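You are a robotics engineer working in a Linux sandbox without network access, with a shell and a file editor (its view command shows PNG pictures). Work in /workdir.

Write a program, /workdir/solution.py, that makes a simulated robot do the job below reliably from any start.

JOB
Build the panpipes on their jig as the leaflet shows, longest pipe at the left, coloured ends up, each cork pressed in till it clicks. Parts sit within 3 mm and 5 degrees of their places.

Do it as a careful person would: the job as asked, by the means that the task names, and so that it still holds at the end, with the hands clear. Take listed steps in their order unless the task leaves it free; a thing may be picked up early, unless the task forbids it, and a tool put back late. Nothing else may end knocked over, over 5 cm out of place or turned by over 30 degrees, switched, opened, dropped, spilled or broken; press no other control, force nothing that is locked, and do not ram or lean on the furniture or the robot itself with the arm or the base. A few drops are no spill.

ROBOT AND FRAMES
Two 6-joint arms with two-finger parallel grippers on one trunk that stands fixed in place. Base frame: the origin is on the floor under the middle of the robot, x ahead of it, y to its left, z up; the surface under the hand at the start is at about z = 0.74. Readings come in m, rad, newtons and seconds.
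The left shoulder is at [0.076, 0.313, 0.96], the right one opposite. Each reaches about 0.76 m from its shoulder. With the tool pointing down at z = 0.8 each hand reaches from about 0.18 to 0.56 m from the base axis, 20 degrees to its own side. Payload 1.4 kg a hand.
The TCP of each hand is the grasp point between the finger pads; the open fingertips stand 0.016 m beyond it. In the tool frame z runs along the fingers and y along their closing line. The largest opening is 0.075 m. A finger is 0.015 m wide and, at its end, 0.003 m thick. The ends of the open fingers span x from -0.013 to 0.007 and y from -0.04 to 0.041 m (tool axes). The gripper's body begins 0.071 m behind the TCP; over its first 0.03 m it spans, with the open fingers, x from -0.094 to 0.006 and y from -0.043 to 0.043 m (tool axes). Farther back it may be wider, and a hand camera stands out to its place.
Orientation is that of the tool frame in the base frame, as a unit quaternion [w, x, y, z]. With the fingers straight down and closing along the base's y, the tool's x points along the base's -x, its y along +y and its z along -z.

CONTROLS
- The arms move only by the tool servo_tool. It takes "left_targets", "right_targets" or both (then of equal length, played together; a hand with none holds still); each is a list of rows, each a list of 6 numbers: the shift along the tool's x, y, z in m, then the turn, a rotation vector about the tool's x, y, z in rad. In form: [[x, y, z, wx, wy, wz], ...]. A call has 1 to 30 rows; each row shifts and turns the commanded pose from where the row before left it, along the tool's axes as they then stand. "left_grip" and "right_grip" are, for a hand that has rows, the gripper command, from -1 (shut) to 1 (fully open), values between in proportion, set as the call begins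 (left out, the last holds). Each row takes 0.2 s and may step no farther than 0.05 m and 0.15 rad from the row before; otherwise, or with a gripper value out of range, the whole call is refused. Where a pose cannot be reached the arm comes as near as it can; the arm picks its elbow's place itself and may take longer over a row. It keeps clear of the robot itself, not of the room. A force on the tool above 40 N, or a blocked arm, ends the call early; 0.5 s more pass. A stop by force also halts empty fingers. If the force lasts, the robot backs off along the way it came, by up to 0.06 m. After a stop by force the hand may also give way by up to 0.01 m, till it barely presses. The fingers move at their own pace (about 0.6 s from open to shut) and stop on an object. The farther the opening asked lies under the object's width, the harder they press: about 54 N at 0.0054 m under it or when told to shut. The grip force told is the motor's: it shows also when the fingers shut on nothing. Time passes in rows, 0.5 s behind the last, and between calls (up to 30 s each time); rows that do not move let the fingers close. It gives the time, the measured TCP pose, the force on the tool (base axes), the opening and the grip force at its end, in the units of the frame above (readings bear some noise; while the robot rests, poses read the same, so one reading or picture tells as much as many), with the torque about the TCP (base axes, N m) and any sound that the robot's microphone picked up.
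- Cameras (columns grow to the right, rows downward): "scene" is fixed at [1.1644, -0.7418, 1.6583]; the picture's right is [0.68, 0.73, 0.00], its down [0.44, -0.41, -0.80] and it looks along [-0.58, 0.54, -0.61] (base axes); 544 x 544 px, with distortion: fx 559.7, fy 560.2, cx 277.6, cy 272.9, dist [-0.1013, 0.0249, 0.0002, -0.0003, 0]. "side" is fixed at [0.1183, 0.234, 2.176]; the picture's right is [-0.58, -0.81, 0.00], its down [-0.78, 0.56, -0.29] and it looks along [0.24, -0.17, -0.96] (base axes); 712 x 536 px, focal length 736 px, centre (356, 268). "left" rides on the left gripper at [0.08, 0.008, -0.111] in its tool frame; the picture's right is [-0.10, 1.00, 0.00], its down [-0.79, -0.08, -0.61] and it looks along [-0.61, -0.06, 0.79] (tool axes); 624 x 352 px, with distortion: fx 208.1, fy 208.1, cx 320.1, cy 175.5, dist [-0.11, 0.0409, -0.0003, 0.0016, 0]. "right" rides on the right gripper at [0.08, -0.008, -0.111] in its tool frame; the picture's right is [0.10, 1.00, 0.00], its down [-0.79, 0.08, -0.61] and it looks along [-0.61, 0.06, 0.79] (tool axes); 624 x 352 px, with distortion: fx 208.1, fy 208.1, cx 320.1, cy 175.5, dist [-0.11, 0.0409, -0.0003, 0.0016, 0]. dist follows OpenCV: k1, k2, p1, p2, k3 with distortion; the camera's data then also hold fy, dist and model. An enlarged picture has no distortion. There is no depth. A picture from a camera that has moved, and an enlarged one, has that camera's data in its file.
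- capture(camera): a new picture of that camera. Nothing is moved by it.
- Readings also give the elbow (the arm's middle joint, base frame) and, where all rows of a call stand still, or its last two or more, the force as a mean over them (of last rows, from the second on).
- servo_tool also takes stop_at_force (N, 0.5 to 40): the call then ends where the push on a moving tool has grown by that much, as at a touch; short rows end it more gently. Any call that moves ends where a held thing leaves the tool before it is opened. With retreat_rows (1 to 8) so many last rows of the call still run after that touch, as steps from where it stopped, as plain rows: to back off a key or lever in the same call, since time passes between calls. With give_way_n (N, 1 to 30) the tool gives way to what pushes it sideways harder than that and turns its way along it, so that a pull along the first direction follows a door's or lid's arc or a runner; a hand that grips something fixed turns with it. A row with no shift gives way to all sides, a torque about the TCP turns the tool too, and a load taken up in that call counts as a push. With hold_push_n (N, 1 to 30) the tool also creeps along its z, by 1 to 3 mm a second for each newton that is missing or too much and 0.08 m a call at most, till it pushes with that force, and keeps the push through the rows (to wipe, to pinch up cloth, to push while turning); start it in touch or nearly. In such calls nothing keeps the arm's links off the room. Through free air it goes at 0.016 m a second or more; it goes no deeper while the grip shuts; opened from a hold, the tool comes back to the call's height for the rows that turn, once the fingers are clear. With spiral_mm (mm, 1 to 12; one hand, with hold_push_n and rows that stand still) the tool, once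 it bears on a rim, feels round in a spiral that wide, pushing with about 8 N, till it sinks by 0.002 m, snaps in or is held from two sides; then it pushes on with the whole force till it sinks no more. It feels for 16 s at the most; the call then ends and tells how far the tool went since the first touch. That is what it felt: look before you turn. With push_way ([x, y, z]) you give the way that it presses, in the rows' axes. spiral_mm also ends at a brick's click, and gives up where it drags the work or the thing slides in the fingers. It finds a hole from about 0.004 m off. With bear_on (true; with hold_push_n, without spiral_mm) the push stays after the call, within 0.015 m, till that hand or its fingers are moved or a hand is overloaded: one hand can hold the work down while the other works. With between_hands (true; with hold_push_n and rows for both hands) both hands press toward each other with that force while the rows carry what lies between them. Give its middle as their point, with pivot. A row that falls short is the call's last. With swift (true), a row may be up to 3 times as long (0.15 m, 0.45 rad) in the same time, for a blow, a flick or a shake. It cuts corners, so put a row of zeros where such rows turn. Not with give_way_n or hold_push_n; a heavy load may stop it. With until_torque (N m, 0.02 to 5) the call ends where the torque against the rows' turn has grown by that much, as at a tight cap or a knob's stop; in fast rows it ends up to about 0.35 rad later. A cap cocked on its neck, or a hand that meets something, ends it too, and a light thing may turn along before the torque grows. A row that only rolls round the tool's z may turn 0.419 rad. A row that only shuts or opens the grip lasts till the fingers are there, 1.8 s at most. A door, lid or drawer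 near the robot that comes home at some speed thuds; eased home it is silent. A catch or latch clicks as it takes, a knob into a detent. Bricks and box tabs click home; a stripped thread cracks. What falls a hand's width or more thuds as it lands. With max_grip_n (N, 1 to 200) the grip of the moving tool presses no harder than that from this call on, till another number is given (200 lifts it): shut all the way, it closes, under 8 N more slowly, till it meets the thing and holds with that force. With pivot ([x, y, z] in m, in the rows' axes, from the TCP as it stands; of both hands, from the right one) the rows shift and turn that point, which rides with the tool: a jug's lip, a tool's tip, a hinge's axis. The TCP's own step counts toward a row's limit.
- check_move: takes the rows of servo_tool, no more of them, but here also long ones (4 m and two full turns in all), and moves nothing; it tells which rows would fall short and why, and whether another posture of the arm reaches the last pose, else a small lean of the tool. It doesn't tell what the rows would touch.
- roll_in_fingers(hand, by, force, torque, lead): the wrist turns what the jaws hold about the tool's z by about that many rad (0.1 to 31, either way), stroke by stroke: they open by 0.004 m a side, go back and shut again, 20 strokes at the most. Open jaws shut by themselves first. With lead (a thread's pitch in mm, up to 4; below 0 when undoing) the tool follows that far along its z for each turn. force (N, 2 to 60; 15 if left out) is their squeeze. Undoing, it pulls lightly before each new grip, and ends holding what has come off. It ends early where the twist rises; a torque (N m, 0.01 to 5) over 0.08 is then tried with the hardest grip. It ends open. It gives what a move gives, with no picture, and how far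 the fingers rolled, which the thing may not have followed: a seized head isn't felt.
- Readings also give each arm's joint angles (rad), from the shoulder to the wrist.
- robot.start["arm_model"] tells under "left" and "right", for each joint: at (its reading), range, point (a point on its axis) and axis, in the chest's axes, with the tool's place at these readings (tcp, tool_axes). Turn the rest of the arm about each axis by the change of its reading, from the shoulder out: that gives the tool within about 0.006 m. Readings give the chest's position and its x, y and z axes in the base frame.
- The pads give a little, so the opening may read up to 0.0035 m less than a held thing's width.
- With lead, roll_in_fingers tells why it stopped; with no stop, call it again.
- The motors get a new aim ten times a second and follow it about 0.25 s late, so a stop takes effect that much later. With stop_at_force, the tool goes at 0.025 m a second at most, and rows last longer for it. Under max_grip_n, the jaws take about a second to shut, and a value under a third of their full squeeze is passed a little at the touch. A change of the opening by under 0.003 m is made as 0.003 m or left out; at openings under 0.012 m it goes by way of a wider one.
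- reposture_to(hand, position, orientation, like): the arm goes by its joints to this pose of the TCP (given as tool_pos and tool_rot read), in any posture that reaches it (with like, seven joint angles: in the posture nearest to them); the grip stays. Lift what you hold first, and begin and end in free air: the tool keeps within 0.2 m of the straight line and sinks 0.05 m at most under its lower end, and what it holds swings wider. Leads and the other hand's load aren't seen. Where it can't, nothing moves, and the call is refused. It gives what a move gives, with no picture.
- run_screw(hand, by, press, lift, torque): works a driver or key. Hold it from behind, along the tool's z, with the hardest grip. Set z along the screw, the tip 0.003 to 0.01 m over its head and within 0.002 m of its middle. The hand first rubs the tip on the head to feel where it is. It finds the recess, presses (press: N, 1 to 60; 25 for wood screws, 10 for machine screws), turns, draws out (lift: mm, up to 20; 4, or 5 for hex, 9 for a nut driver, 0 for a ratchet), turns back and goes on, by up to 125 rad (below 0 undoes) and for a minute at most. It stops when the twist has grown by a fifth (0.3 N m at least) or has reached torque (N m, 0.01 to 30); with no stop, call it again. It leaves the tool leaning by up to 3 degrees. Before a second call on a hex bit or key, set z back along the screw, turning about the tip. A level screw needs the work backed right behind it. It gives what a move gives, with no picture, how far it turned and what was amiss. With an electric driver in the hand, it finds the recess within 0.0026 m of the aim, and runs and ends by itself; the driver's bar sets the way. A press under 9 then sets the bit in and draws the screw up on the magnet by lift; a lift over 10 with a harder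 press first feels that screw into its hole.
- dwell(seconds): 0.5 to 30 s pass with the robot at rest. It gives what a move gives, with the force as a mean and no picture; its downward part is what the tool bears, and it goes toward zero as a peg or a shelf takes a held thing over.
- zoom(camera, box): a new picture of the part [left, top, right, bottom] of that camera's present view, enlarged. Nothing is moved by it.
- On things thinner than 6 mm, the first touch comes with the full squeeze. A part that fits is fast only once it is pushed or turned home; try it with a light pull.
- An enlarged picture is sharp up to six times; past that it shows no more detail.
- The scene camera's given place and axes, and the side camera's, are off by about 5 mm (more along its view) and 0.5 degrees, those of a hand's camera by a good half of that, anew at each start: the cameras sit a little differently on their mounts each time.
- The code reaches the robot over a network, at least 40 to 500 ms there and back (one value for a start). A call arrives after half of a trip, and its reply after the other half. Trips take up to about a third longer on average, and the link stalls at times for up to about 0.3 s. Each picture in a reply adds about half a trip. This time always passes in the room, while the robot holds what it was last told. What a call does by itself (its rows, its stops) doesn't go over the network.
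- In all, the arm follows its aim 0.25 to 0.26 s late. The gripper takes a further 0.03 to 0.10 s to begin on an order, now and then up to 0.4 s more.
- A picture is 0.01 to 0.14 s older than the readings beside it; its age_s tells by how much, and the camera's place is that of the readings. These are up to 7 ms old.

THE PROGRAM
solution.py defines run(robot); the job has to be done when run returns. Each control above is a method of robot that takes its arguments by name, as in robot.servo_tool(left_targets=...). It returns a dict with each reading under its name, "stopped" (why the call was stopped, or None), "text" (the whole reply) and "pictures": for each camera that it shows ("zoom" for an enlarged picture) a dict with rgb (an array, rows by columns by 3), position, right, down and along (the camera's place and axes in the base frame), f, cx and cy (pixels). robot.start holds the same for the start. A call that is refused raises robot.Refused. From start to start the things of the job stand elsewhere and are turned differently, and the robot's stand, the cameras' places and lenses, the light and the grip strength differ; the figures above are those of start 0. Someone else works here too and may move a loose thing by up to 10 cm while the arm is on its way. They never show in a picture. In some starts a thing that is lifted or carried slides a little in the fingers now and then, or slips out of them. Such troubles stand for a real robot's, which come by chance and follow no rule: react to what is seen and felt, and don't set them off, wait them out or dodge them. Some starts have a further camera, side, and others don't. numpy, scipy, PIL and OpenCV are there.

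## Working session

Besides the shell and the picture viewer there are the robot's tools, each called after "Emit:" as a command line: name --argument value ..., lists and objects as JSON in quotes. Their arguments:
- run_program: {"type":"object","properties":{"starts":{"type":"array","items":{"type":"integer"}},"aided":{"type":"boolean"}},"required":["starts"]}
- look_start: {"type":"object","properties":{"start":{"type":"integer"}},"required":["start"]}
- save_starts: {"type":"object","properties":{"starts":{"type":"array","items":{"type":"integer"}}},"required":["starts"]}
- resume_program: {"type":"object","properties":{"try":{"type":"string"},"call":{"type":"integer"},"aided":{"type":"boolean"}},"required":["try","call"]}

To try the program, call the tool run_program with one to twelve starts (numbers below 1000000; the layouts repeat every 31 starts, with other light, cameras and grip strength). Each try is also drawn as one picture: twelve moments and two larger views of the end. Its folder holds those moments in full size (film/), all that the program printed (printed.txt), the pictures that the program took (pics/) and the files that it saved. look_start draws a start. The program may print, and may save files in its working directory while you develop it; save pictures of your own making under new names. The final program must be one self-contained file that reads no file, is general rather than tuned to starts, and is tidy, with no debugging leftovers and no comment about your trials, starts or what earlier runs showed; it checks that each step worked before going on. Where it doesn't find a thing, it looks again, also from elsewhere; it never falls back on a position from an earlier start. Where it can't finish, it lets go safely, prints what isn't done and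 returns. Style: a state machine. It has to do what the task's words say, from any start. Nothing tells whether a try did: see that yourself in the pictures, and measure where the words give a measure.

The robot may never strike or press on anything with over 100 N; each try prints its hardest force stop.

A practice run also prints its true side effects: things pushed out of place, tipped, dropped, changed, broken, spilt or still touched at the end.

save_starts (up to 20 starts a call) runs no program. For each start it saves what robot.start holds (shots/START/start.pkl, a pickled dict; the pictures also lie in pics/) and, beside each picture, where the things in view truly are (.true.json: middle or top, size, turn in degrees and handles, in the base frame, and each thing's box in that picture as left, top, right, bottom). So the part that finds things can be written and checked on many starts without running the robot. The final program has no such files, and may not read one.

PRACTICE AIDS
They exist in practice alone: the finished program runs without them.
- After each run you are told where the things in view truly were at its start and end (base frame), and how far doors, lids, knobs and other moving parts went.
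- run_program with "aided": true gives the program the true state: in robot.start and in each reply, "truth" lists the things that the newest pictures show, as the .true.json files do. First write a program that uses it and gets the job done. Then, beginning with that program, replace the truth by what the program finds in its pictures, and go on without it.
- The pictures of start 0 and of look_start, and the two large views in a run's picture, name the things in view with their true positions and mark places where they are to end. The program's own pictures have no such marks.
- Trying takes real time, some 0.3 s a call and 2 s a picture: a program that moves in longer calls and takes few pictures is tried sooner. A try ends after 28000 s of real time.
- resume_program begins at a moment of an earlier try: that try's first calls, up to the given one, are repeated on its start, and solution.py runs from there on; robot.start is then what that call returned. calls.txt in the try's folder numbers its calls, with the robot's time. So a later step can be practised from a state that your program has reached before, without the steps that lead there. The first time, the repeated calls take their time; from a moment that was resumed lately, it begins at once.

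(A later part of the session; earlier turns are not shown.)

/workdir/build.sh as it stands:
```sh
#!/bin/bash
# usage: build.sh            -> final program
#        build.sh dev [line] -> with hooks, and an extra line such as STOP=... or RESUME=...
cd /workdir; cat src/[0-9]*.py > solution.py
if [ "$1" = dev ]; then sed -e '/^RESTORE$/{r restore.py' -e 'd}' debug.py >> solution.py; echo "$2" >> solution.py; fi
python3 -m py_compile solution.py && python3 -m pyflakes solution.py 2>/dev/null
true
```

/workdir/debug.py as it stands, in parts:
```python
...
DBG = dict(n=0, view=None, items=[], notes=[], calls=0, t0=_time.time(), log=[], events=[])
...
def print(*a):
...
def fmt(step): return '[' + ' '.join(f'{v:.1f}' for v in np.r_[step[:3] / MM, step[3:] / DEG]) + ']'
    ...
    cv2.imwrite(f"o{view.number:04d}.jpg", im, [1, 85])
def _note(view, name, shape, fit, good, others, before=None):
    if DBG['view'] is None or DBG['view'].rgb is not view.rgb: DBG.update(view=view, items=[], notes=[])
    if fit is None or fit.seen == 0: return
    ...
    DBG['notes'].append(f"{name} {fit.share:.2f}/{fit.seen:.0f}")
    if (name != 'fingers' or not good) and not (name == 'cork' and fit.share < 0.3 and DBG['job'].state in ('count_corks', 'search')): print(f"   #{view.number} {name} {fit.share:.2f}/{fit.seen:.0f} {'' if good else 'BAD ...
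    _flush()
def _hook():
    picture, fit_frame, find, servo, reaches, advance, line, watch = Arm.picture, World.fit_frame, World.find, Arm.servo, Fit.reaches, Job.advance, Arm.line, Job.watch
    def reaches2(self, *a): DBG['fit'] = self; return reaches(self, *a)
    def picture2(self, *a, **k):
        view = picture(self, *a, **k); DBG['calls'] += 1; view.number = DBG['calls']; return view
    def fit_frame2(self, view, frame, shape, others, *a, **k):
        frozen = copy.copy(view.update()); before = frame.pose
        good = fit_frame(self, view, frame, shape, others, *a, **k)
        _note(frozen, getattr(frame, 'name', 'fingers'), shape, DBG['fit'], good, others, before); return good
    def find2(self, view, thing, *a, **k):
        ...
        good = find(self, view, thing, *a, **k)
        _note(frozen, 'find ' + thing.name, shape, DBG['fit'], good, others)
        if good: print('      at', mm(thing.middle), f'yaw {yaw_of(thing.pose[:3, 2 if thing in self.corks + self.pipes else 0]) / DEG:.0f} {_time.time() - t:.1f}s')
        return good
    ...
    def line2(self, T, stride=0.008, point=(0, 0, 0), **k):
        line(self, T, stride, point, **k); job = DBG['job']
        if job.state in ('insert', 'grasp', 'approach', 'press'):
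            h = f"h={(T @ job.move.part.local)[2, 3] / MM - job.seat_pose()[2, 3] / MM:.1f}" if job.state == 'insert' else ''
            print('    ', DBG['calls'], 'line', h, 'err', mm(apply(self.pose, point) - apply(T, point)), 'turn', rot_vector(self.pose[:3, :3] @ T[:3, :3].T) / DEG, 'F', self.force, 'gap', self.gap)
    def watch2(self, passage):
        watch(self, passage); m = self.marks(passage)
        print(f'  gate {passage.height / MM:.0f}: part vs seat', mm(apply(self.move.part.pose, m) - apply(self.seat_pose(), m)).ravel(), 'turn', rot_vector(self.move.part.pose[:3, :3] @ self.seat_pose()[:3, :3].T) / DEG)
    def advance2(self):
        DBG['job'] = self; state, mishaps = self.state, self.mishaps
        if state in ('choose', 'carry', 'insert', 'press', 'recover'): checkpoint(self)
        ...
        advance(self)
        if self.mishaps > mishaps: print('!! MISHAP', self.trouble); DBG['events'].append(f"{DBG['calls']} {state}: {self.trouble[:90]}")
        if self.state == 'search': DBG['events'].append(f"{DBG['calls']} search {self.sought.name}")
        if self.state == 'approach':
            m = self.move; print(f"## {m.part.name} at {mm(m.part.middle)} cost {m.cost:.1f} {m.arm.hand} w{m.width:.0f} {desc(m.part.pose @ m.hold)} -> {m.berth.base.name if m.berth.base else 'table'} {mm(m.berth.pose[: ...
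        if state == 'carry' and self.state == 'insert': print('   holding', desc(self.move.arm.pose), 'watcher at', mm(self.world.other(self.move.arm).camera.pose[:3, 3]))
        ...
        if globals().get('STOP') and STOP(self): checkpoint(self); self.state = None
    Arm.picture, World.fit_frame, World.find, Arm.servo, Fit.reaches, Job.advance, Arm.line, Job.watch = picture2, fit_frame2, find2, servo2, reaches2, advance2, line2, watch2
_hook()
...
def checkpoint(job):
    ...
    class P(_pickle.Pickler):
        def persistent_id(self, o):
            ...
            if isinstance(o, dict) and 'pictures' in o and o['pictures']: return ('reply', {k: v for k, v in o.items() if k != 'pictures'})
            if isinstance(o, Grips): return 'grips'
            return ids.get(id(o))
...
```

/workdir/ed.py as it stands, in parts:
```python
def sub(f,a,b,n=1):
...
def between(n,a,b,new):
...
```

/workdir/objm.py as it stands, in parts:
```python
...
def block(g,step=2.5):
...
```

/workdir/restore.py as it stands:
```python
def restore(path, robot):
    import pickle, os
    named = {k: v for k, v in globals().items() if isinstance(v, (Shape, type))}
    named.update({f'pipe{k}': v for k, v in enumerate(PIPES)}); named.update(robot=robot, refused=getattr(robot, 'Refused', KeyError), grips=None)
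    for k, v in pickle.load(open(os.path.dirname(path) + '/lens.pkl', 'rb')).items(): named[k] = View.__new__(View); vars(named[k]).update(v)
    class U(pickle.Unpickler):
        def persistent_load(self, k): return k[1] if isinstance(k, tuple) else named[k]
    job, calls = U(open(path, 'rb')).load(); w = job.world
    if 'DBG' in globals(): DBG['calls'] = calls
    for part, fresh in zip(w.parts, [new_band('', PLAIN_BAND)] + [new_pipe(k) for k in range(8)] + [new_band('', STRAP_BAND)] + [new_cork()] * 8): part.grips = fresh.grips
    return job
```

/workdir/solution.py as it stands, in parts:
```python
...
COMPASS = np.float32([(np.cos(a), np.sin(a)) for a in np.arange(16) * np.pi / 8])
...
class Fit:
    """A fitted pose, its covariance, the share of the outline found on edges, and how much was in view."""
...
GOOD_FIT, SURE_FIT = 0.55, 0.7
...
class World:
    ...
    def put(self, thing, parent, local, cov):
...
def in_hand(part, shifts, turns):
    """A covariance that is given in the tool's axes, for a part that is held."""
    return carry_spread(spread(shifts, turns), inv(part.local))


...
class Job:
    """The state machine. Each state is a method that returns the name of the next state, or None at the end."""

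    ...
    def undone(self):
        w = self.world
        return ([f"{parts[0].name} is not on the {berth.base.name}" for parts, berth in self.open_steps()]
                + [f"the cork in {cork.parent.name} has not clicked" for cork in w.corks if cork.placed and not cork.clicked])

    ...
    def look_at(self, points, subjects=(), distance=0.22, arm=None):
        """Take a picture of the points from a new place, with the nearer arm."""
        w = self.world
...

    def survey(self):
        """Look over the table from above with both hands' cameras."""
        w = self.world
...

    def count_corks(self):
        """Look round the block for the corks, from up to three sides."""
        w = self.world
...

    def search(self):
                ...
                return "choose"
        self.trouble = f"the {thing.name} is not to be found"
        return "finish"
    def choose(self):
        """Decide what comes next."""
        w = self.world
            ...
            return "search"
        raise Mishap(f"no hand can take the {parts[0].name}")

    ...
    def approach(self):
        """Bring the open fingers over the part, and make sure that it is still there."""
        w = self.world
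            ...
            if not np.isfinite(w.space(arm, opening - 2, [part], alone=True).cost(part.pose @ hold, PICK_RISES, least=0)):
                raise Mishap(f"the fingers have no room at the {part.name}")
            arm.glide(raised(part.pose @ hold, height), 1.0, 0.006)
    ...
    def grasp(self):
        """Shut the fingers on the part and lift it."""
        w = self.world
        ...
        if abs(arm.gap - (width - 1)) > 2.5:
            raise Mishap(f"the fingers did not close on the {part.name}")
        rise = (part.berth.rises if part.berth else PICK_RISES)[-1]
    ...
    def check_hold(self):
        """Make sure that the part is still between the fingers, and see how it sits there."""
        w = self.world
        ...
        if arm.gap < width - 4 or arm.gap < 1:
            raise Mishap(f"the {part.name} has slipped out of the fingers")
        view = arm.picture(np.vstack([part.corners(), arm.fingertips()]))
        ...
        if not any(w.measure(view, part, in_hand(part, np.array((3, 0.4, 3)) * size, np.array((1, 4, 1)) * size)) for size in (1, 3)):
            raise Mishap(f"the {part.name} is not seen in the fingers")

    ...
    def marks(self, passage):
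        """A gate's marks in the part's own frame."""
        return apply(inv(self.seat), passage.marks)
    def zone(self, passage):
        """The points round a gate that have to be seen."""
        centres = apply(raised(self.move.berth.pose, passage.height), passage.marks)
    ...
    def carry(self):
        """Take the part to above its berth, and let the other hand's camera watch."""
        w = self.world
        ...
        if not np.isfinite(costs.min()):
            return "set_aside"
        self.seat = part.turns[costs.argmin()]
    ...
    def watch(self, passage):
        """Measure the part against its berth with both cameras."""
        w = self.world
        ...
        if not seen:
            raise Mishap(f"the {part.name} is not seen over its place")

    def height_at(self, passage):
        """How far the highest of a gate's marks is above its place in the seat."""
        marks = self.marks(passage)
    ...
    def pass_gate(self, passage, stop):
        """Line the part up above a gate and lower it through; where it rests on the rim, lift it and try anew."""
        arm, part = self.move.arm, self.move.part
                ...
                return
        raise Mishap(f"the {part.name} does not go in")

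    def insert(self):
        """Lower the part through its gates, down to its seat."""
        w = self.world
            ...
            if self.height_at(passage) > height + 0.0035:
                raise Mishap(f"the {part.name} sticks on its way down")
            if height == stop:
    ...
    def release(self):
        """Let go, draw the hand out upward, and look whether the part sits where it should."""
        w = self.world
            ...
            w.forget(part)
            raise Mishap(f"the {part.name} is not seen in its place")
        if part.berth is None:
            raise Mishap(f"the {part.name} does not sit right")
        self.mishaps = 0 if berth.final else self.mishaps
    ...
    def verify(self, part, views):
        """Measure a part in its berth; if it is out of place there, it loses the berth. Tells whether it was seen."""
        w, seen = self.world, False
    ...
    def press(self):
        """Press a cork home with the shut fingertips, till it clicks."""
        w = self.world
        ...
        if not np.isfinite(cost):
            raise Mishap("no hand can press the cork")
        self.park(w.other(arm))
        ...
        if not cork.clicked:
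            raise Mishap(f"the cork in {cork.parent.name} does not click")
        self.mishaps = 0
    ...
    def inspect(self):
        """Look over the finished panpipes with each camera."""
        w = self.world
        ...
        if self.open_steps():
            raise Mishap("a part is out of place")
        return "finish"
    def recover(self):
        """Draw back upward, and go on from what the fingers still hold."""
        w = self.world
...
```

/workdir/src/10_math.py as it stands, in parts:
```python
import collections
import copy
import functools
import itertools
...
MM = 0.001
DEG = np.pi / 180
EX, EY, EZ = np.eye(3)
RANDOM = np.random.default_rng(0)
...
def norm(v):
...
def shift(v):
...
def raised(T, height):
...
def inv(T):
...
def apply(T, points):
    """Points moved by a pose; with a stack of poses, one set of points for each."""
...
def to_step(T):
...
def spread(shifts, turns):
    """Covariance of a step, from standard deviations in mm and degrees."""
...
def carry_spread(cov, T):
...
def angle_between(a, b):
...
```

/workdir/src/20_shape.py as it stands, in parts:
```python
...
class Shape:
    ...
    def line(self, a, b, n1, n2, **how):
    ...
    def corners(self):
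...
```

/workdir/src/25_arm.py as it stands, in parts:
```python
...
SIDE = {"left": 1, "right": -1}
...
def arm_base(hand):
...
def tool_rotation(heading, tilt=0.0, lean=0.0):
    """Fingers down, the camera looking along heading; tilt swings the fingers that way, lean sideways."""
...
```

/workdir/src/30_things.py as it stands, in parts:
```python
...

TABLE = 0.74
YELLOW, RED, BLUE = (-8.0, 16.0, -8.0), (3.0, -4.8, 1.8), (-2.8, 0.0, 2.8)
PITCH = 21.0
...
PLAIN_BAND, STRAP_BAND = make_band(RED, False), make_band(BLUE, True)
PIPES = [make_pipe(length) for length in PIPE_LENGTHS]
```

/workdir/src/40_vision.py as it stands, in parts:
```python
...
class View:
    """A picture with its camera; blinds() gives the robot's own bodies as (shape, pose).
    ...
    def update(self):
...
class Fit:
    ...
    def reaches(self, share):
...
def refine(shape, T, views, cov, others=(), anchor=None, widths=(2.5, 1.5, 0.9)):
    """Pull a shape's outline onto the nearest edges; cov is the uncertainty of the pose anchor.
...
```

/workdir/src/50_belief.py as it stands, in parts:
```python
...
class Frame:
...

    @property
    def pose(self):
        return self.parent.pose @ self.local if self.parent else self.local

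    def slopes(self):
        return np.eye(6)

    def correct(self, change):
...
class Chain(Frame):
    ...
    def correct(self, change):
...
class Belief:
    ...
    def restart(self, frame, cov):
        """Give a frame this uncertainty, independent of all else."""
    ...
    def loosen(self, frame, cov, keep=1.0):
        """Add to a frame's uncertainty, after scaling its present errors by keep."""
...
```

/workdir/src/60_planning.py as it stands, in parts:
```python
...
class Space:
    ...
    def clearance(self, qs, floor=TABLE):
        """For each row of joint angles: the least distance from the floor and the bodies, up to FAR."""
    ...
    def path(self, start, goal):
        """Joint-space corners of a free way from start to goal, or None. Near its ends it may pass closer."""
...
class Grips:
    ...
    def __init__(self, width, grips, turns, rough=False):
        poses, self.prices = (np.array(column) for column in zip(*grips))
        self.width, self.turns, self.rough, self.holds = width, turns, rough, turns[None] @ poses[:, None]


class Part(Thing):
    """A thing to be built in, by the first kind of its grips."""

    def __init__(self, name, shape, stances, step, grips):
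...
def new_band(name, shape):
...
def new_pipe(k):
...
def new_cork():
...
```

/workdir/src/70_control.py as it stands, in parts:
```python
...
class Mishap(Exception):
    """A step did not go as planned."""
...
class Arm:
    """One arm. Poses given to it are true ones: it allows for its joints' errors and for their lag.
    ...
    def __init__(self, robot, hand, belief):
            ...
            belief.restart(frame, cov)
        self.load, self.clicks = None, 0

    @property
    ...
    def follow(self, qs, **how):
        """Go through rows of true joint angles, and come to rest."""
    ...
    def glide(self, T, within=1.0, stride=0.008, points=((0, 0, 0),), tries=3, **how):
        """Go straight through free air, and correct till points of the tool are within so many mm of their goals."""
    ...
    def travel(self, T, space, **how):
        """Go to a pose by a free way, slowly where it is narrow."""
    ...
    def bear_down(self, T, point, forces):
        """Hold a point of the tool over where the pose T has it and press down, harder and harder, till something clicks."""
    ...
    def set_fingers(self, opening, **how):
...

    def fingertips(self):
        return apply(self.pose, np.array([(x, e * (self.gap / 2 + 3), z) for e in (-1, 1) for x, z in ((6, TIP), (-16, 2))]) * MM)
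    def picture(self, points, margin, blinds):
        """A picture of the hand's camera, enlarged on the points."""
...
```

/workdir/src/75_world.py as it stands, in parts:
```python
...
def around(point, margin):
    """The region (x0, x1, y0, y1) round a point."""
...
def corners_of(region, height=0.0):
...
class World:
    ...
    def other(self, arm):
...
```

```bash
cd /workdir && cp src/80_job.py old/80_job_v1.py && cat > src/80_job.py <<'EOF'


# ---------------------------------------------------------------- the job

GRIP_FORCE, PRESS_FORCES = 30, np.arange(4.0, 35.0, 3.0)
JIG_ZONE, BACK_ZONE = (0.33, 0.64, -0.18, 0.32), (0.6, 0.95, -0.25, 0.38)
LEFT_ZONE, RIGHT_ZONE = (0.21, 0.76, 0.0, 0.54), (0.21, 0.76, -0.42, 0.1)
SEARCH_SPOTS = [(x, y) for x, ys in ((0.29, (0.25, -0.2, 0.03)), (0.68, (0.33, -0.15, 0.1)), (0.48, (-0.12, 0.1, -0.34, 0.34)),
                                     (0.29, (0.46, -0.42)), (0.64, (0.52, -0.38))) for y in ys]
NUDGED, ASKEW = spread((1.5, 1.5, 0.3), (0.3, 0.3, 3)), spread((3, 3, 3), (10, 10, 10))
UNSEATED = spread((0.7, 0.7, 3), (1, 1, 0.5))
RETRY_OFFSETS = np.array([(0, 0, 0), (0, 0, 0), (1, 0, 0), (-1, 0, 0), (0, 1, 0), (0, -1, 0)]) * MM
PLACE_TOLERANCE, TURN_TOLERANCE = 2.5 * MM, 3.5 * DEG
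MOST_SETBACKS = 12


def in_hand(part, shifts, turns):
    """A covariance that is given in the tool's axes, for a part that is held."""
    return carry_spread(spread(shifts, turns), inv(part.local))


def slips(part):
    """By how much a held part may have slid between the pads: a little, or much."""
    return [in_hand(part, np.array((3, 0.4, 3)) * size, np.array((1, 4, 1)) * size) for size in (0.6, 2.5)]


def nudges(thing, slacks=(NUDGED, ASKEW)):
    """By how much a loose thing may have moved since it was seen."""
    return [carry_spread(slack, pose(thing.pose[:3, :3].T)) for slack in slacks]


def misplacement(part, berth):
    """How far a part is from its place in a berth, at the worse of its two ends along y, and by what angle it leans."""
    poses = inv(berth.pose) @ part.pose @ part.grips[0].turns
    ends = (part.shape.low + part.shape.high) / 2 + np.outer((-1, 1), EY * part.shape.high[1])
    return np.linalg.norm(apply(poses, ends) - ends, axis=-1).max(1).min(), angle_between(poses[0, :3, 2], EZ)


class Job:
    """The state machine. Each state is a method that returns the name of the next state, or None at the end."""

    def __init__(self, robot):
        self.world = w = World(robot)
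        self.refused = robot.Refused
        self.steps = [([part], w.homes[part]) for part in [w.plain] + w.pipes[3::-1] + w.pipes[4:] + [w.strap]]
        self.steps += [(w.corks, mouth) for mouth in w.mouths]
        self.state, self.trouble, self.setbacks, self.least_left = "survey", None, 0, np.inf
        self.move, self.seat, self.sought, self.counted = NO_MOVE, None, None, False

    def advance(self):
        """Run one state. Setbacks are counted since the last progress."""
        try:
            self.state = getattr(self, self.state)()
        except (Mishap, self.refused) as trouble:
            self.setbacks, self.trouble = self.setbacks + 1, str(trouble)
            self.state = "recover" if self.setbacks < MOST_SETBACKS + 4 else "finish"

    def open_steps(self):
        return [(parts, berth) for parts, berth in self.steps if not any(part.berth is berth for part in parts)]

    def undone(self):
        w = self.world
        return ([f"{parts[0].name} is not on {berth.base.name}" for parts, berth in self.open_steps()]
                + [f"the cork in {cork.parent.name} has not clicked" for cork in w.corks if cork.placed and not cork.clicked])

    # ------------------------------------------------------------ looking

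    def park(self, arm):
        side = SIDE[arm.hand]
        T = pose(tool_rotation(side * 20 * DEG, 15 * DEG), (0.25, 0.42 * side, 1.03))
        if norm(arm.pose[:3, 3] - T[:3, 3]) > 0.03:
            arm.travel(T, self.world.space(arm))

    def look_at(self, points, subjects=(), distance=0.22, arm=None):
        """Take a picture of the points from a new place, with the nearer arm."""
        w = self.world
        arm = arm or min((a for a in w.arms if not a.load), key=lambda a: norm(arm_base(a.hand) - points.mean(0)))
        if not w.other(arm).load:
            self.park(w.other(arm))
        arm.travel(w.vantage(arm, points, subjects, distance), w.space(arm))
        view = w.picture(arm, points, 0.03)
        w.measure_all(view, (w.jig, w.stand, w.block))
        return view

    def survey(self):
        """Look over the table from above with both hands' cameras."""
        w = self.world
        for arm in w.arms:
            side = SIDE[arm.hand]
            arm.travel(pose(tool_rotation(-12 * side * DEG, 25 * DEG), (0.27, 0.04 + 0.2 * side, 1.08)), w.space(arm))
        for arm in w.arms:
            w.measure_fingers(w.picture(arm, arm.fingertips(), 0.03), arm)
        for arm, zone, things in ((w.left, JIG_ZONE, [w.jig]), (w.right, JIG_ZONE, [w.jig]),
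                                  (w.left, LEFT_ZONE, [w.stand, w.plain, w.strap]), (w.right, RIGHT_ZONE, [w.block, w.plain, w.strap]),
                                  (w.left, BACK_ZONE, [w.leaflet]), (w.right, BACK_ZONE, [w.leaflet])):
            view = w.picture(arm, corners_of(zone, 0.25 * (zone is BACK_ZONE)))
            for thing in things:
                w.measure(view, thing) if thing.known else w.find(view, thing, zone)
        return "choose"

    def count_corks(self):
        """Look round the block for the corks, from up to three sides."""
        w, self.counted = self.world, True
        for turn, margin in enumerate((0.14, 0.2, 0.14)):
            region = around(w.block.middle, margin)
            view = self.look_at(corners_of(region), w.corks, 0.26) if turn else w.picture(w.right, corners_of(region))
            w.measure_all(view, [w.block] + w.corks)
            if w.locate(view, w.corks, region):
                break
        return "choose"

    def search(self):
        """Look for a thing where it was last seen and round there, then all over the table."""
        w, thing = self.world, self.sought
        likely = thing.last_seen if thing.last_seen is not None else w.block.middle if thing in w.corks else None
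        near = [] if likely is None else [likely[:2] + step for step in [(0, 0), (0, 0)] + list(0.14 * COMPASS[::4] @ [[1, 1], [-1, 1]])]
        for spot in near + SEARCH_SPOTS * 2:
            region = around(spot, 0.13)
            if spot[0] > NEAR_EDGE and w.locate(self.look_at(corners_of(region), distance=0.28), [thing], region):
                return "choose"
        self.trouble = f"the {thing.name} is not to be found"
        return "finish"

    def choose(self):
        """Decide what comes next."""
        w, self.move = self.world, NO_MOVE
        left = len(self.open_steps()) + len(self.undone())
        if left < self.least_left:
            self.least_left, self.setbacks = left, 0
        if self.setbacks >= MOST_SETBACKS:
            return "finish"
        self.sought = next((t for t in (w.jig, w.stand, w.block, w.plain, w.strap) if not t.known), None)
        if self.sought:
            return "search"
        if not self.counted:
            return "count_corks"
        if not self.open_steps():
            return "inspect" if all(cork.clicked for cork in w.corks) else "press"
        parts, berth = self.open_steps()[0]
        loose = [part for part in parts if part.known and not part.placed]
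        self.move = plan_move(w, loose, berth) if loose else NO_MOVE
        if self.move.arm:
            return "approach"
        self.sought = next((part for part in parts if not part.known), None)
        if self.sought:
            return "search"
        self.move = NO_MOVE._replace(part=loose[RANDOM.integers(len(loose))])
        raise Mishap(f"no hand can take the {parts[0].name}")

    # ------------------------------------------------------------ taking a part

    def approach(self):
        """Bring the open fingers over the part, and make sure that it is still there."""
        w = self.world
        _, arm, part, hold, grips, _ = self.move
        opening = grips.width + PICK_PLAY
        self.park(w.other(arm))
        arm.travel(raised(part.pose @ hold, 0.04), w.space(arm, max(opening, arm.gap)), opening=opening, max_grip_n=200)
        for height in (0.02, 0.007):
            view = w.picture(arm, np.vstack([part.corners(), arm.fingertips()]), 0.02)
            w.measure_fingers(view, arm)
            if part.parent in (w.stand, w.block):
                lost = not w.follow([view], part.parent, nudges(part.parent, [NUDGED])) and part.parent
            else:
                lost = w.measure_all(view, (w.jig, w.stand, w.block))
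            if not w.follow([view], part, [UNSEATED] if part.berth else nudges(part)):
                w.forget(lost or part)
                raise Mishap(f"the {part.name} is not where it was")
            if not np.isfinite(w.space(arm, opening - 2, [part], alone=True).cost(part.pose @ hold, PICK_RISES, least=0)):
                raise Mishap(f"the fingers have no room at the {part.name}")
            arm.glide(raised(part.pose @ hold, height), 1.0, 0.006)
        return "grasp"

    def grasp(self):
        """Shut the fingers on the part and lift it."""
        w = self.world
        _, arm, part, hold, grips, _ = self.move
        arm.glide(part.pose @ hold, 1.0, 0.004)
        arm.set_fingers(0, max_grip_n=GRIP_FORCE)
        if not grips.fits(arm.gap):
            raise Mishap(f"the fingers did not close on the {part.name}")
        rise = (part.berth.rises if part.berth else PICK_RISES)[-1]
        w.put(part, arm.tool, inv(arm.pose) @ part.pose, np.eye(6))
        w.belief.restart(part, in_hand(part, (0.8, 0.6, 0.8), (0.7, 1.5, 1.0)))
        arm.load, start = part, arm.pose
        for share in (0.35, 1.0):
            arm.glide(raised(start, share * rise), stride=0.006, tries=1)
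        self.check_hold()
        return "carry"

    def check_hold(self, look=True):
        """Make sure that the part is still between the fingers, and see how it sits there."""
        w = self.world
        _, arm, part, _, grips, _ = self.move
        if not grips.fits(arm.gap):
            raise Mishap(f"the {part.name} has slipped out of the fingers")
        if look and not grips.rough:
            view = w.picture(arm, np.vstack([part.corners(), arm.fingertips()]))
            w.measure_fingers(view, arm)
            if not w.follow([view], part, slips(part)):
                raise Mishap(f"the {part.name} is not seen in the fingers")

    # ------------------------------------------------------------ putting it in

    def seat_pose(self, height=0.0):
        return raised(self.move.berth.pose @ self.seat, height)

    def tool_goal(self, height, offset=np.zeros(3)):
        return shift(offset) @ self.seat_pose(height) @ inv(self.move.part.local)

    def marks(self, passage):
        """A gate's marks in the part's own frame."""
        return apply(inv(self.seat), passage.marks)

    def zone(self, passage):
        """The points round a gate that have to be seen."""
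        centres = apply(raised(self.move.berth.pose, passage.height), passage.marks)
        return (centres[:, None] + list(itertools.product((-0.012, 0.012), repeat=3))).reshape(-1, 3)

    def seat_costs(self, berth, least):
        """For each of the held part's turns: the cost of putting it into the berth like that."""
        _, arm, part, _, grips, _ = self.move
        space = self.world.space(arm, grips.width + RELEASE_PLAY, alone=True)
        return space.cost(berth.pose @ grips.turns @ inv(part.local), berth.rises, least=least)

    def carry(self):
        """Take the part to above its berth, and let the other hand's camera watch."""
        w = self.world
        _, arm, part, _, grips, berth = self.move
        costs = self.seat_costs(berth, -0.001)
        if not np.isfinite(costs.min()):
            return "set_aside"
        self.seat = grips.turns[costs.argmin()]
        self.park(w.other(arm))
        arm.travel(self.tool_goal(berth.entry + 0.016), w.space(arm))
        self.check_hold(look=not berth.gates)
        if berth.gates:
            watcher = w.other(arm)
            points = np.vstack([self.zone(passage) for passage in berth.gates])
            watcher.travel(w.vantage(watcher, points, [part, berth.base, w.jig], 0.2, arm.camera.pose[:3, 3]), w.space(watcher))
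            self.watch(berth.gates[0], fingers=True)
            if not np.isfinite(self.seat_costs(berth, -0.001)[costs.argmin()]):
                raise Mishap(f"the {part.name} has slid in the fingers")
        return "insert"

    def set_aside(self):
        """The part can't go in as it is held: find a spare berth for it, to take it anew."""
        berths = spare_berths(self.world, self.move.part, 150)
        costs = [self.seat_costs(berth, 0.001).min() + berth.lying * 2 for berth in berths]
        if not np.isfinite(min(costs)):
            raise Mishap(f"there is no place to put the {self.move.part.name} down")
        self.move = self.move._replace(berth=berths[np.argmin(costs)])
        return "carry"

    def watch(self, passage, fingers=False):
        """Measure the part against its berth with both cameras."""
        w = self.world
        _, arm, part, _, _, berth = self.move
        self.check_hold(look=False)
        w.belief.loosen(part, in_hand(part, 0.1, 0.1))
        margin, zone = 0.015 if part in w.corks else 0.03, self.zone(passage)
        views = [w.picture(arm, np.vstack([zone, part.corners()]), margin), w.picture(w.other(arm), zone, margin)]
        if fingers:
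            w.measure_fingers(views[0], arm)
        for view in views:
            w.measure_all(view, w.landmarks(berth))
        if not w.follow(views, part, slips(part)):
            raise Mishap(f"the {part.name} is not seen over its place")

    def height_at(self, passage):
        """How far the highest of a gate's marks is above its place in the seat."""
        marks = self.marks(passage)
        return (apply(self.move.part.pose, marks) - apply(self.seat_pose(), marks))[:, 2].max()

    def pass_gate(self, passage, stop):
        """Line the part up above a gate and lower it through; where it rests on the rim, lift it and try anew."""
        arm, part = self.move.arm, self.move.part
        for offset in RETRY_OFFSETS + passage.offset:
            for above in (0.006, 0.0025):
                points = apply(part.local, self.marks(passage))
                arm.glide(self.tool_goal(passage.height + above, offset), 0.9, 0.004, points, tries=2)
                self.watch(passage) if above > 0.003 else None
            for below in (0.001, 0.004):
                arm.line(self.tool_goal(max(passage.height - below, stop), offset), 0.002, points.mean(0))
            self.watch(passage)
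            if self.height_at(passage) < passage.height - 0.0018:
                return
        raise Mishap(f"the {part.name} does not go in")

    def insert(self):
        """Lower the part through its gates, down to its seat."""
        w = self.world
        _, arm, part, _, _, berth = self.move
        stop = 0.0015 if part in w.corks and berth.final else -0.0012
        if not berth.gates:
            arm.glide(self.tool_goal(0.006), 1.5, 0.004)
            arm.line(self.tool_goal(stop), 0.002)
            return "release"
        for passage in berth.gates:
            self.pass_gate(passage, stop)
        while self.height_at(passage) > stop + 0.002:
            height = max(self.height_at(passage) - 0.01, stop)
            arm.line(self.tool_goal(height), 0.003, apply(part.local, self.marks(passage)).mean(0))
            if self.height_at(passage) > height + 0.0035:
                raise Mishap(f"the {part.name} sticks on its way down")
            if height == stop:
                break
        return "release"

    def release(self):
        """Let go, draw the hand out upward, and look whether the part sits where it should."""
        w = self.world
        _, arm, part, _, grips, berth = self.move
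        arm.set_fingers(grips.width + RELEASE_PLAY, max_grip_n=200)
        arm.load = None
        self.setbacks += not berth.final
        if berth.base:
            w.seat(part, berth)
        else:
            w.put_on_table(part, berth.seat @ self.seat, spread((2, 2, 0.15), (0.08, 0.08, 3)))
        arm.glide(raised(arm.pose, 0.035), stride=0.006, tries=1)
        if not berth.base:
            self.look_again(part, w.picture(arm, part.corners(), 0.04))
            return "choose"
        views = [w.picture(eye, part.corners(), 0.02) for eye in (arm, w.other(arm))]
        if not self.verify(part, views) and not self.verify(part, [self.look_at(part.corners(), [part])]):
            w.forget(part)
            raise Mishap(f"the {part.name} is not seen in its place")
        if part.berth is None:
            raise Mishap(f"the {part.name} does not sit right")
        return "choose"

    def look_again(self, part, view):
        """See where a part that isn't built in lies now, or forget it."""
        w = self.world
        if not (w.follow([view], part, [UNSEATED] if part.berth else nudges(part)) and w.measure(view, part, SURE_FIT)):
            w.forget(part)

    def verify(self, part, views):
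        """Measure a part in its berth; if it is out of place there, it loses the berth. Tells whether it was seen."""
        w = self.world
        for view in views:
            w.measure_all(view, [thing for thing in w.landmarks(part.berth) if thing is not part])
        seen = w.follow(views, part, [UNSEATED, 9 * UNSEATED])
        distance, angle = misplacement(part, part.berth)
        if seen and (distance > PLACE_TOLERANCE + 0.003 * (part in w.corks and not part.clicked) or angle > TURN_TOLERANCE):
            part.berth = None
        return seen

    # ------------------------------------------------------------ finishing

    def press(self):
        """Press a cork home with the shut fingertips, till it clicks."""
        w = self.world
        cork = min((cork for cork in w.corks if not cork.clicked), key=lambda cork: w.mouths.index(cork.berth))
        cost, arm, hold, point = plan_press(w, cork)
        if not np.isfinite(cost):
            raise Mishap("no hand can press the cork")
        self.park(w.other(arm))
        arm.travel(raised(cork.pose @ hold, 0.015), w.space(arm), opening=0, max_grip_n=200)
        view = w.picture(arm, np.vstack([cork.corners(), cork.parent.corners()]), 0.02)
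        w.measure_fingers(view, arm)
        w.measure_all(view, w.landmarks(cork.berth))
        arm.glide(raised(cork.pose @ hold, 0.004), 1.0, 0.004, [point])
        cork.clicked = arm.bear_down(cork.pose @ hold, point, PRESS_FORCES)
        arm.glide(raised(cork.pose @ hold, 0.015), tries=1)
        if not cork.clicked:
            raise Mishap(f"the cork in {cork.parent.name} does not click")
        return "choose"

    def inspect(self):
        """Look over the finished panpipes with each camera."""
        w = self.world
        points = np.vstack([part.corners() for part in w.parts])
        for arm in w.arms:
            view = self.look_at(points, w.parts, 0.25, arm)
            for part in w.parts:
                if part.placed:
                    self.verify(part, [view])
        if self.open_steps():
            raise Mishap("a part is out of place")
        return "finish"

    def recover(self):
        """Draw back upward, and go on from what the fingers still hold."""
        w = self.world
        _, arm, part, _, grips, _ = self.move
        if arm and arm.load and (not grips.fits(arm.gap) or arm.let_slip):
            w.forget(part)
            arm.load = None
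        if arm and not arm.load and arm.gap < grips.width + 3:
            arm.set_fingers(grips.width + PICK_PLAY, max_grip_n=200)
        for each in w.arms:
            for _ in range(8):
                if w.space(each).clearance(each.chain.q[None])[0] > 0.01:
                    break
                each.glide(raised(each.pose, 0.02), stride=0.005, tries=1)
        if arm and arm.load:
            return "set_aside" if self.setbacks % 4 == 3 or self.setbacks >= MOST_SETBACKS else "carry"
        if part and part.known and not part.placed:
            self.look_again(part, self.look_at(part.corners(), [part]))
        return "choose"

    def finish(self):
        """Set down what is still held, and take the hands away."""
        for arm in self.world.arms:
            with contextlib.suppress(Mishap, self.refused):
                if arm.load:
                    arm.set_down()
                self.park(arm)
        return None
EOF
python3 - <<'EOF'
from ed import *
sub(10,"import collections\n","import collections\nimport contextlib\n")
sub(60,'''        self.width, self.turns, self.rough, self.holds = width, turns, rough, turns[None] @ poses[:, None]
''','''        self.width, self.turns, self.rough, self.holds = width, turns, rough, turns[None] @ poses[:, None]

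    def fits(self, gap):
        """Whether the fingers' opening agrees with holding the part."""
        return self.width - (11 if self.rough else 4) <= gap <= self.width + 2
''')
sub(60,'''    @property
    def rises(self):''','''    @property
    def lying(self):
        return self.base is None

    @property
    def rises(self):''')
sub(30,"TABLE = 0.74\n","TABLE, NEAR_EDGE = 0.74, 0.18\n")
sub(70,"        self.load, self.clicks = None, 0\n","        self.load, self.clicks, self.let_slip = None, 0, False\n")
sub(70,'''    def fingertips(self):''','''    def set_down(self):
        """Lower what is held till it touches something, let go of it and draw back."""
        start = self.pose
        with contextlib.suppress(Mishap):
            self.line(raised(start, TABLE + 0.012 - start[2, 3]), 0.004, stop_at_force=8)
        self.set_fingers(min(self.gap + 12, self.WIDEST), max_grip_n=200)
        self.load = None
        self.line(start)

    def fingertips(self):''')
EOF
cat ed.py dev.py ov.py; cat runs/019_start1/printed.txt | head; grep -a TEXT runs/*/log.txt | head -5
```

```text
def sub(f,a,b,n=1):
    import glob
    f=glob.glob(f'/workdir/src/{f}*')[0] if str(f).isdigit() else '/workdir/'+f
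    s=open(f).read(); assert a in s,(f,a); open(f,'w').write(s.replace(a,b,n))

def between(n,a,b,new):
    import glob
    f=glob.glob(f'/workdir/src/{n}_*.py')[0]; s=open(f).read(); assert s.count(a)==1,(a,s.count(a)); i=s.index(a); j=s.index(b,i+1) if b else len(s)
    open(f,'w').write(s[:i]+new+s[j:])
import glob,json,pickle,os,sys,time
for f in sorted(glob.glob('/workdir/src/[0-9]*.py')):
    if int(os.path.basename(f)[:2])<90: exec(compile(open(f).read(),f,'exec'))
from mont import mont
np.set_printoptions(precision=3,suppress=True,linewidth=200)
def loadpic(png):
    p=json.load(open(png[:-4]+'.json')); p['rgb']=cv2.imread(png)[:,:,::-1].copy(); return p
def runpics(run):
    fs=[f for f in sorted(glob.glob(f'/workdir/runs/{run}/pics/*.png'),key=lambda f:int(os.path.basename(f).split('_')[0])) if not os.path.basename(f).startswith('000')]
    return fs
def draw(view,items,k=1,text=None):
    im=cv2.resize(view.rgb[:,:,::-1].copy(),None,fx=k,fy=k,interpolation=cv2.INTER_CUBIC)
    cols=[(0,255,0),(255,0,255),(255,255,0),(0,255,255),(255,0,0),(0,0,255)]
    for j,(s,T) in enumerate(items):
        o=Outline(view,s,T,[x for i,x in enumerate(items) if i!=j],limit=3000)
        for p in o.pixels:
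            q=np.round((p+0.5)*k-0.5).astype(int); im[q[1],q[0]]=cols[j%6]
            if k>1: im[q[1]:q[1]+2,q[0]:q[0]+2]=cols[j%6]
    if text: cv2.putText(im,text,(3,14),0,0.5,(255,255,255),3); cv2.putText(im,text,(3,14),0,0.5,(0,0,0),1)
    return im
def ray(v,u,w):
    return v.pose[:3,3], unit(v.pose[:3,:3]@[(u-v.centre[0])/v.f,(w-v.centre[1])/v.fy,1])
def tri(*rs):
    A=sum(np.eye(3)-np.outer(d,d) for o,d in rs); b=sum((np.eye(3)-np.outer(d,d))@o for o,d in rs); return np.linalg.solve(A,b)
exec(open('/workdir/restore.py').read())
import sys,cv2,numpy as np,glob,os
ims=[]
for n in sys.argv[1:]:
    if 's' in n:
        a,b=n.split('s'); run=f'/workdir/runs/{int(a):03d}_start{b}'; continue
    f=f'{run}/o{int(n):04d}.jpg'
    ims.append(cv2.imread(f) if os.path.exists(f) else np.zeros((352,624,3),np.uint8))
ims=[cv2.resize(i,(624,352)) for i in ims]
if len(ims)%2: ims.append(ims[0]*0)
cv2.imwrite('/workdir/v/ov.png',np.vstack([np.hstack(ims[i:i+2]) for i in range(0,len(ims),2)]))
calls 415 real 772s cpu 52s open 9 clicked 0
222 insert: the pipe 5 sticks on its way down
354 insert: the pipe 8 sticks on its way down
374 insert: the pipe 8 sticks on its way down
405 approach: the fingers have no room at the strap band
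411 approach: the fingers have no room at the strap band
415 approach: the fingers have no room at the strap band
```

```bash
cd /workdir && python3 - <<'EOF'
from ed import *
sub(70,"        self.load, self.clicks, self.let_slip = None, 0, False\n","        self.load, self.clicks = None, 0\n")
sub(80,"(not grips.fits(arm.gap) or arm.let_slip)","not grips.fits(arm.gap)")
between(80,"            if part.parent in (w.stand, w.block):\n                lost","            if not np.isfinite(w.space(arm, opening - 2",'''            doubtful = part
            if part.parent not in (w.stand, w.block):
                w.measure_all(view, (w.jig, w.stand, w.block))
            elif not w.follow([view], part.parent, nudges(part.parent, [NUDGED])):
                doubtful = part.parent
            if not w.follow([view], part, [UNSEATED] if part.berth else nudges(part)):
                w.forget(doubtful)
                raise Mishap(f"the {doubtful.name} is not where it was")
''')
sub(80,'''        w, self.counted = self.world, True
''','''        w, self.counted = self.world, True
        for cork in w.corks:
            if cork.parent is w.block:
                w.forget(cork)
''')
sub(80,'''        w, thing = self.world, self.sought
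''','''        w, thing = self.world, self.sought
        self.counted &= thing is not w.block
''')
sub('debug.py','''        good = fit_frame(self, view, frame, shape, others, *a, **k)
        _note(frozen, getattr(frame, 'name', 'fingers'), shape, DBG['fit'], good, others, before); return good''','''        fit = fit_frame(self, view, frame, shape, others, *a, **k)
        _note(frozen, getattr(frame, 'name', 'fingers'), shape, fit, bool(fit), others, before); return fit
    def follow2(self, views, thing, *a, **k):
        before = thing.local; good = follow(self, views, thing, *a, **k); step = to_step(inv(before) @ thing.local)
        if not good or norm(step[:3]) > 0.001 or norm(step[3:]) > 1.5 * DEG: print('   follow', thing.name, good, fmt(step))
        return good''')
sub('debug.py',"        _note(frozen, 'find ' + thing.name, shape, DBG['fit'], good, others)\n","        fit = refine(shape, thing.pose, [view.update()], spread(0.1, 0.1), others, widths=(0.9,)) if good else None\n        _note(copy.copy(view), 'find ' + thing.name, shape, fit, good, others)\n")
sub('debug.py',"picture, fit_frame, find, servo, reaches, advance, line, watch = Arm.picture, World.fit_frame, World.find, Arm.servo, Fit.reaches,","picture, fit_frame, find, servo, follow, advance, line, watch = Arm.picture, World.fit_frame, World.find, Arm.servo, World.follow,")
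sub('debug.py',"    def reaches2(self, *a): DBG['fit'] = self; return reaches(self, *a)\n","")
sub('debug.py',"Arm.servo, Fit.reaches, Job.advance, Arm.line, Job.watch = picture2, fit_frame2, find2, servo2, reaches2,","Arm.servo, World.follow, Job.advance, Arm.line, Job.watch = picture2, fit_frame2, find2, servo2, follow2,")
sub('debug.py',"def watch2(self, passage):\n        watch(self, passage);","def watch2(self, passage, **k):\n        watch(self, passage, **k);")
sub('debug.py',"state, mishaps = self.state, self.mishaps","state, trouble = self.state, self.trouble; self.trouble = None")
sub('debug.py',"        if self.mishaps > mishaps: print(","        mishap = self.trouble; self.trouble = mishap or trouble\n        if mishap: print(")
sub('debug.py',"w{m.width:.0f}","w{m.grips.width:.0f}")
sub('debug.py',"if isinstance(o, Grips): return 'grips'","if isinstance(o, Grips): return ('grips', o.width, len(o.prices))")
sub('debug.py',"""def _note(view, name, shape, fit, good, others, before=None):
    if DBG['view'] is None or DBG['view'].rgb is not view.rgb: DBG.update(view=view, items=[], notes=[])""","""_SEEN = {}
def _note(view, name, shape, fit, good, others, before=None):
    items, notes = _SEEN.setdefault(view.number, ([], []))
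    for old in [n for n in _SEEN if n < view.number - 6]: del _SEEN[old]
    DBG.update(view=view, items=items, notes=notes)""")
sub('plantest.py',"m.width","m.grips.width")
open('restore.py','w').write('''def restore(path, robot):
    import pickle, os
    named = {k: v for k, v in globals().items() if isinstance(v, (Shape, type))}
    named.update({f'pipe{k}': v for k, v in enumerate(PIPES)}); named.update(robot=robot, refused=getattr(robot, 'Refused', KeyError), grips=None)
    for k, v in pickle.load(open(os.path.dirname(path) + '/lens.pkl', 'rb')).items(): named[k] = View.__new__(View); vars(named[k]).update(v)
    class U(pickle.Unpickler):
        def persistent_load(self, k): return (k[1] if k[0] == 'reply' else k) if isinstance(k, tuple) else named[k]
    job, calls = U(open(path, 'rb')).load(); w = job.world
    if 'DBG' in globals(): DBG['calls'] = calls
    old = job.move.part.grips if job.move and job.move.part else []
    for part, fresh in zip(w.parts, [new_band('', PLAIN_BAND)] + [new_pipe(k) for k in range(8)] + [new_band('', STRAP_BAND)] + [new_cork()] * 8): part.grips = fresh.grips
    if not hasattr(job, 'setbacks'): job.setbacks, job.least_left, job.counted, job.move = 0, np.inf, True, NO_MOVE
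    if job.move.grips: job.move = job.move._replace(grips=job.move.part.grips[old.index(job.move.grips)])
    for arm in w.arms: arm.chain.correct(np.zeros(12))
    return job
''')
EOF
./build.sh dev; export OMP_NUM_THREADS=1; (python3 plantest.py 0 16 01234567 > v/p0.txt 2>&1 &) ; python3 plantest.py 16 31 01234567 > v/p1.txt 2>&1; sleep 20; cat v/p0.txt v/p1.txt
```

```text
0 5s +4 
1 4s +4 
2 3s +2 
3 6s +4 
4 3s +2 
5 4s +3 
6 4s +3 
7 4s +4 
8 4s +3 
9 7s +3 strap:3.5l27h106/t35 c7:NONE@[0.52 0.05]
10 3s +2 
11 4s +2 
12 5s +4 
13 3s +2 
14 3s +2 
15 5s +4 
16 3s +2 
17 4s +3 c7:NONE@[ 0.57 -0.08]
18 4s +5 
19 4s +1 
20 6s +0 c6:7.2r25h97/t36>T c7:NONE@[ 0.42 -0.07]
21 4s +3 
22 4s +3 
23 3s +4 
24 4s +2 
25 4s +3 
26 3s +1 
27 5s +4 
28 5s +5 
29 4s +2 c7:NONE@[ 0.44 -0.16]
30 3s +2 
```

```bash
cd /workdir && ./build.sh dev 'RESUME="/workdir/runs/019_start1/ck0401.pkl"' && sed -n 398,404p runs/019_start1/calls.txt | cut -c1-150; ls runs/019_start1 | grep -v '^o' | head -50 | tr '\n' ' '
```

```text
398 653.1 s servo_tool
399 655.4 s servo_tool
400 655.5 s zoom
401 655.7 s zoom
402 661.2 s servo_tool
403 666.2 s servo_tool
404 670.9 s servo_tool
calls.txt ck0010.pkl ck0011.pkl ck0023.pkl ck0026.pkl ck0042.pkl ck0054.pkl ck0057.pkl ck0076.pkl ck0089.pkl ck0092.pkl ck0111.pkl ck0123.pkl ck0126.pkl ck0145.pkl ck0159.pkl ck0163.pkl ck0182.pkl ck0197.pkl ck0200.pkl ck0222.pkl ck0228.pkl ck0232.pkl ck0251.pkl ck0263.pkl ck0266.pkl ck0286.pkl ck0298.pkl ck0301.pkl ck0320.pkl ck0337.pkl ck0341.pkl ck0354.pkl ck0358.pkl ck0362.pkl ck0374.pkl ck0378.pkl ck0382.pkl ck0401.pkl ck0405.pkl ck0408.pkl ck0411.pkl ck0413.pkl ck0415.pkl film film.png lens.pkl log.pkl log.txt pics 
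```

Emit:
resume_program --try "019_start1" --call 401

```text
start 1: the program ran to its end; ended at 1731 s after 672 calls; force stops 1, the hardest at 42 N; side effects: none; picture: runs/022_start1/film.png
truly, at the start (base frame, m): plain band middle [0.288, -0.011, 0.748], turned 68.0 degrees; strap band middle [0.596, 0.03, 0.748], turned 92.0 degrees; cane pipe middle [0.544, 0.25, 0.838], turned -87.0 degrees; cane pipe middle [0.547, 0.198, 0.829], turned -87.0 degrees; cane pipe middle [0.542, 0.302, 0.821], turned -87.0 degrees; cane pipe middle [0.49, 0.299, 0.81], turned -87.0 degrees; cane pipe middle [0.495, 0.195, 0.804], turned -87.0 degrees; cane pipe middle [0.44, 0.244, 0.797], turned -87.0 degrees; cane pipe middle [0.443, 0.192, 0.792], turned -87.0 degrees; cane pipe middle [0.438, 0.296, 0.788], turned -87.0 degrees; tuning cork middle [0.395, -0.163, 0.749], turned 5.0 degrees; tuning cork middle [0.394, -0.245, 0.749], turned -131.0 degrees; tuning cork middle [0.417, -0.336, 0.749], turned -88.0 degrees; tuning cork middle [0.501, -0.168, 0.749], turned 37.0 degrees; tuning cork middle [0.48, -0.343, 0.749], turned 33.0 degrees; tuning cork middle [0.608, -0.181, 0.749], turned -128.0 degrees
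truly, at the end (base frame, m): plain band middle [0.46, -0.021, 0.778], turned 90.0 degrees; strap band middle [0.46, -0.02, 0.81], turned 90.0 degrees; cane pipe middle [0.46, 0.054, 0.846], turned -167.0 degrees; cane pipe middle [0.46, 0.033, 0.837], turned -170.0 degrees; cane pipe middle [0.46, 0.011, 0.829], turned -120.0 degrees; cane pipe middle [0.46, -0.01, 0.819], turned -102.0 degrees; cane pipe middle [0.46, -0.031, 0.812], turned -85.0 degrees; cane pipe middle [0.46, -0.052, 0.805], turned -50.0 degrees; cane pipe middle [0.46, -0.072, 0.801], turned -61.0 degrees; cane pipe middle [0.46, -0.094, 0.796], turned -68.0 degrees; tuning cork middle [0.46, 0.011, 0.901], turned -81.0 degrees; tuning cork middle [0.46, -0.031, 0.868], turned -89.0 degrees; tuning cork middle [0.46, -0.072, 0.844], turned -82.0 degrees; tuning cork middle [0.46, -0.01, 0.88], turned -80.0 degrees; tuning cork middle [0.46, 0.032, 0.917], turned -76.0 degrees; tuning cork middle [0.46, -0.052, 0.853], turned -120.0 degrees
calls 1073 real 1581s cpu 78s open 0 clicked 0
513 approach: the right arm finds no free way
521 approach: the fingers have no room at the cork
724 carry: the cork is not seen in the fingers
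889 press: the cork in pipe 1 does not click
906 press: the cork in pipe 1 does not click
922 press: the cork in pipe 1 does not click
939 press: the cork in pipe 1 does not click
955 press: the cork in pipe 1 does not click
969 press: the left arm was stopped: stopped in row 3 (left hand): the force on the tool passed its l
988 press: the cork in pipe 1 does not click
1005 press: the cork in pipe 1 does not click
1021 press: the cork in pipe 1 does not click
1038 press: the cork in pipe 1 does not click
1054 press: the cork in pipe 1 does not click
```

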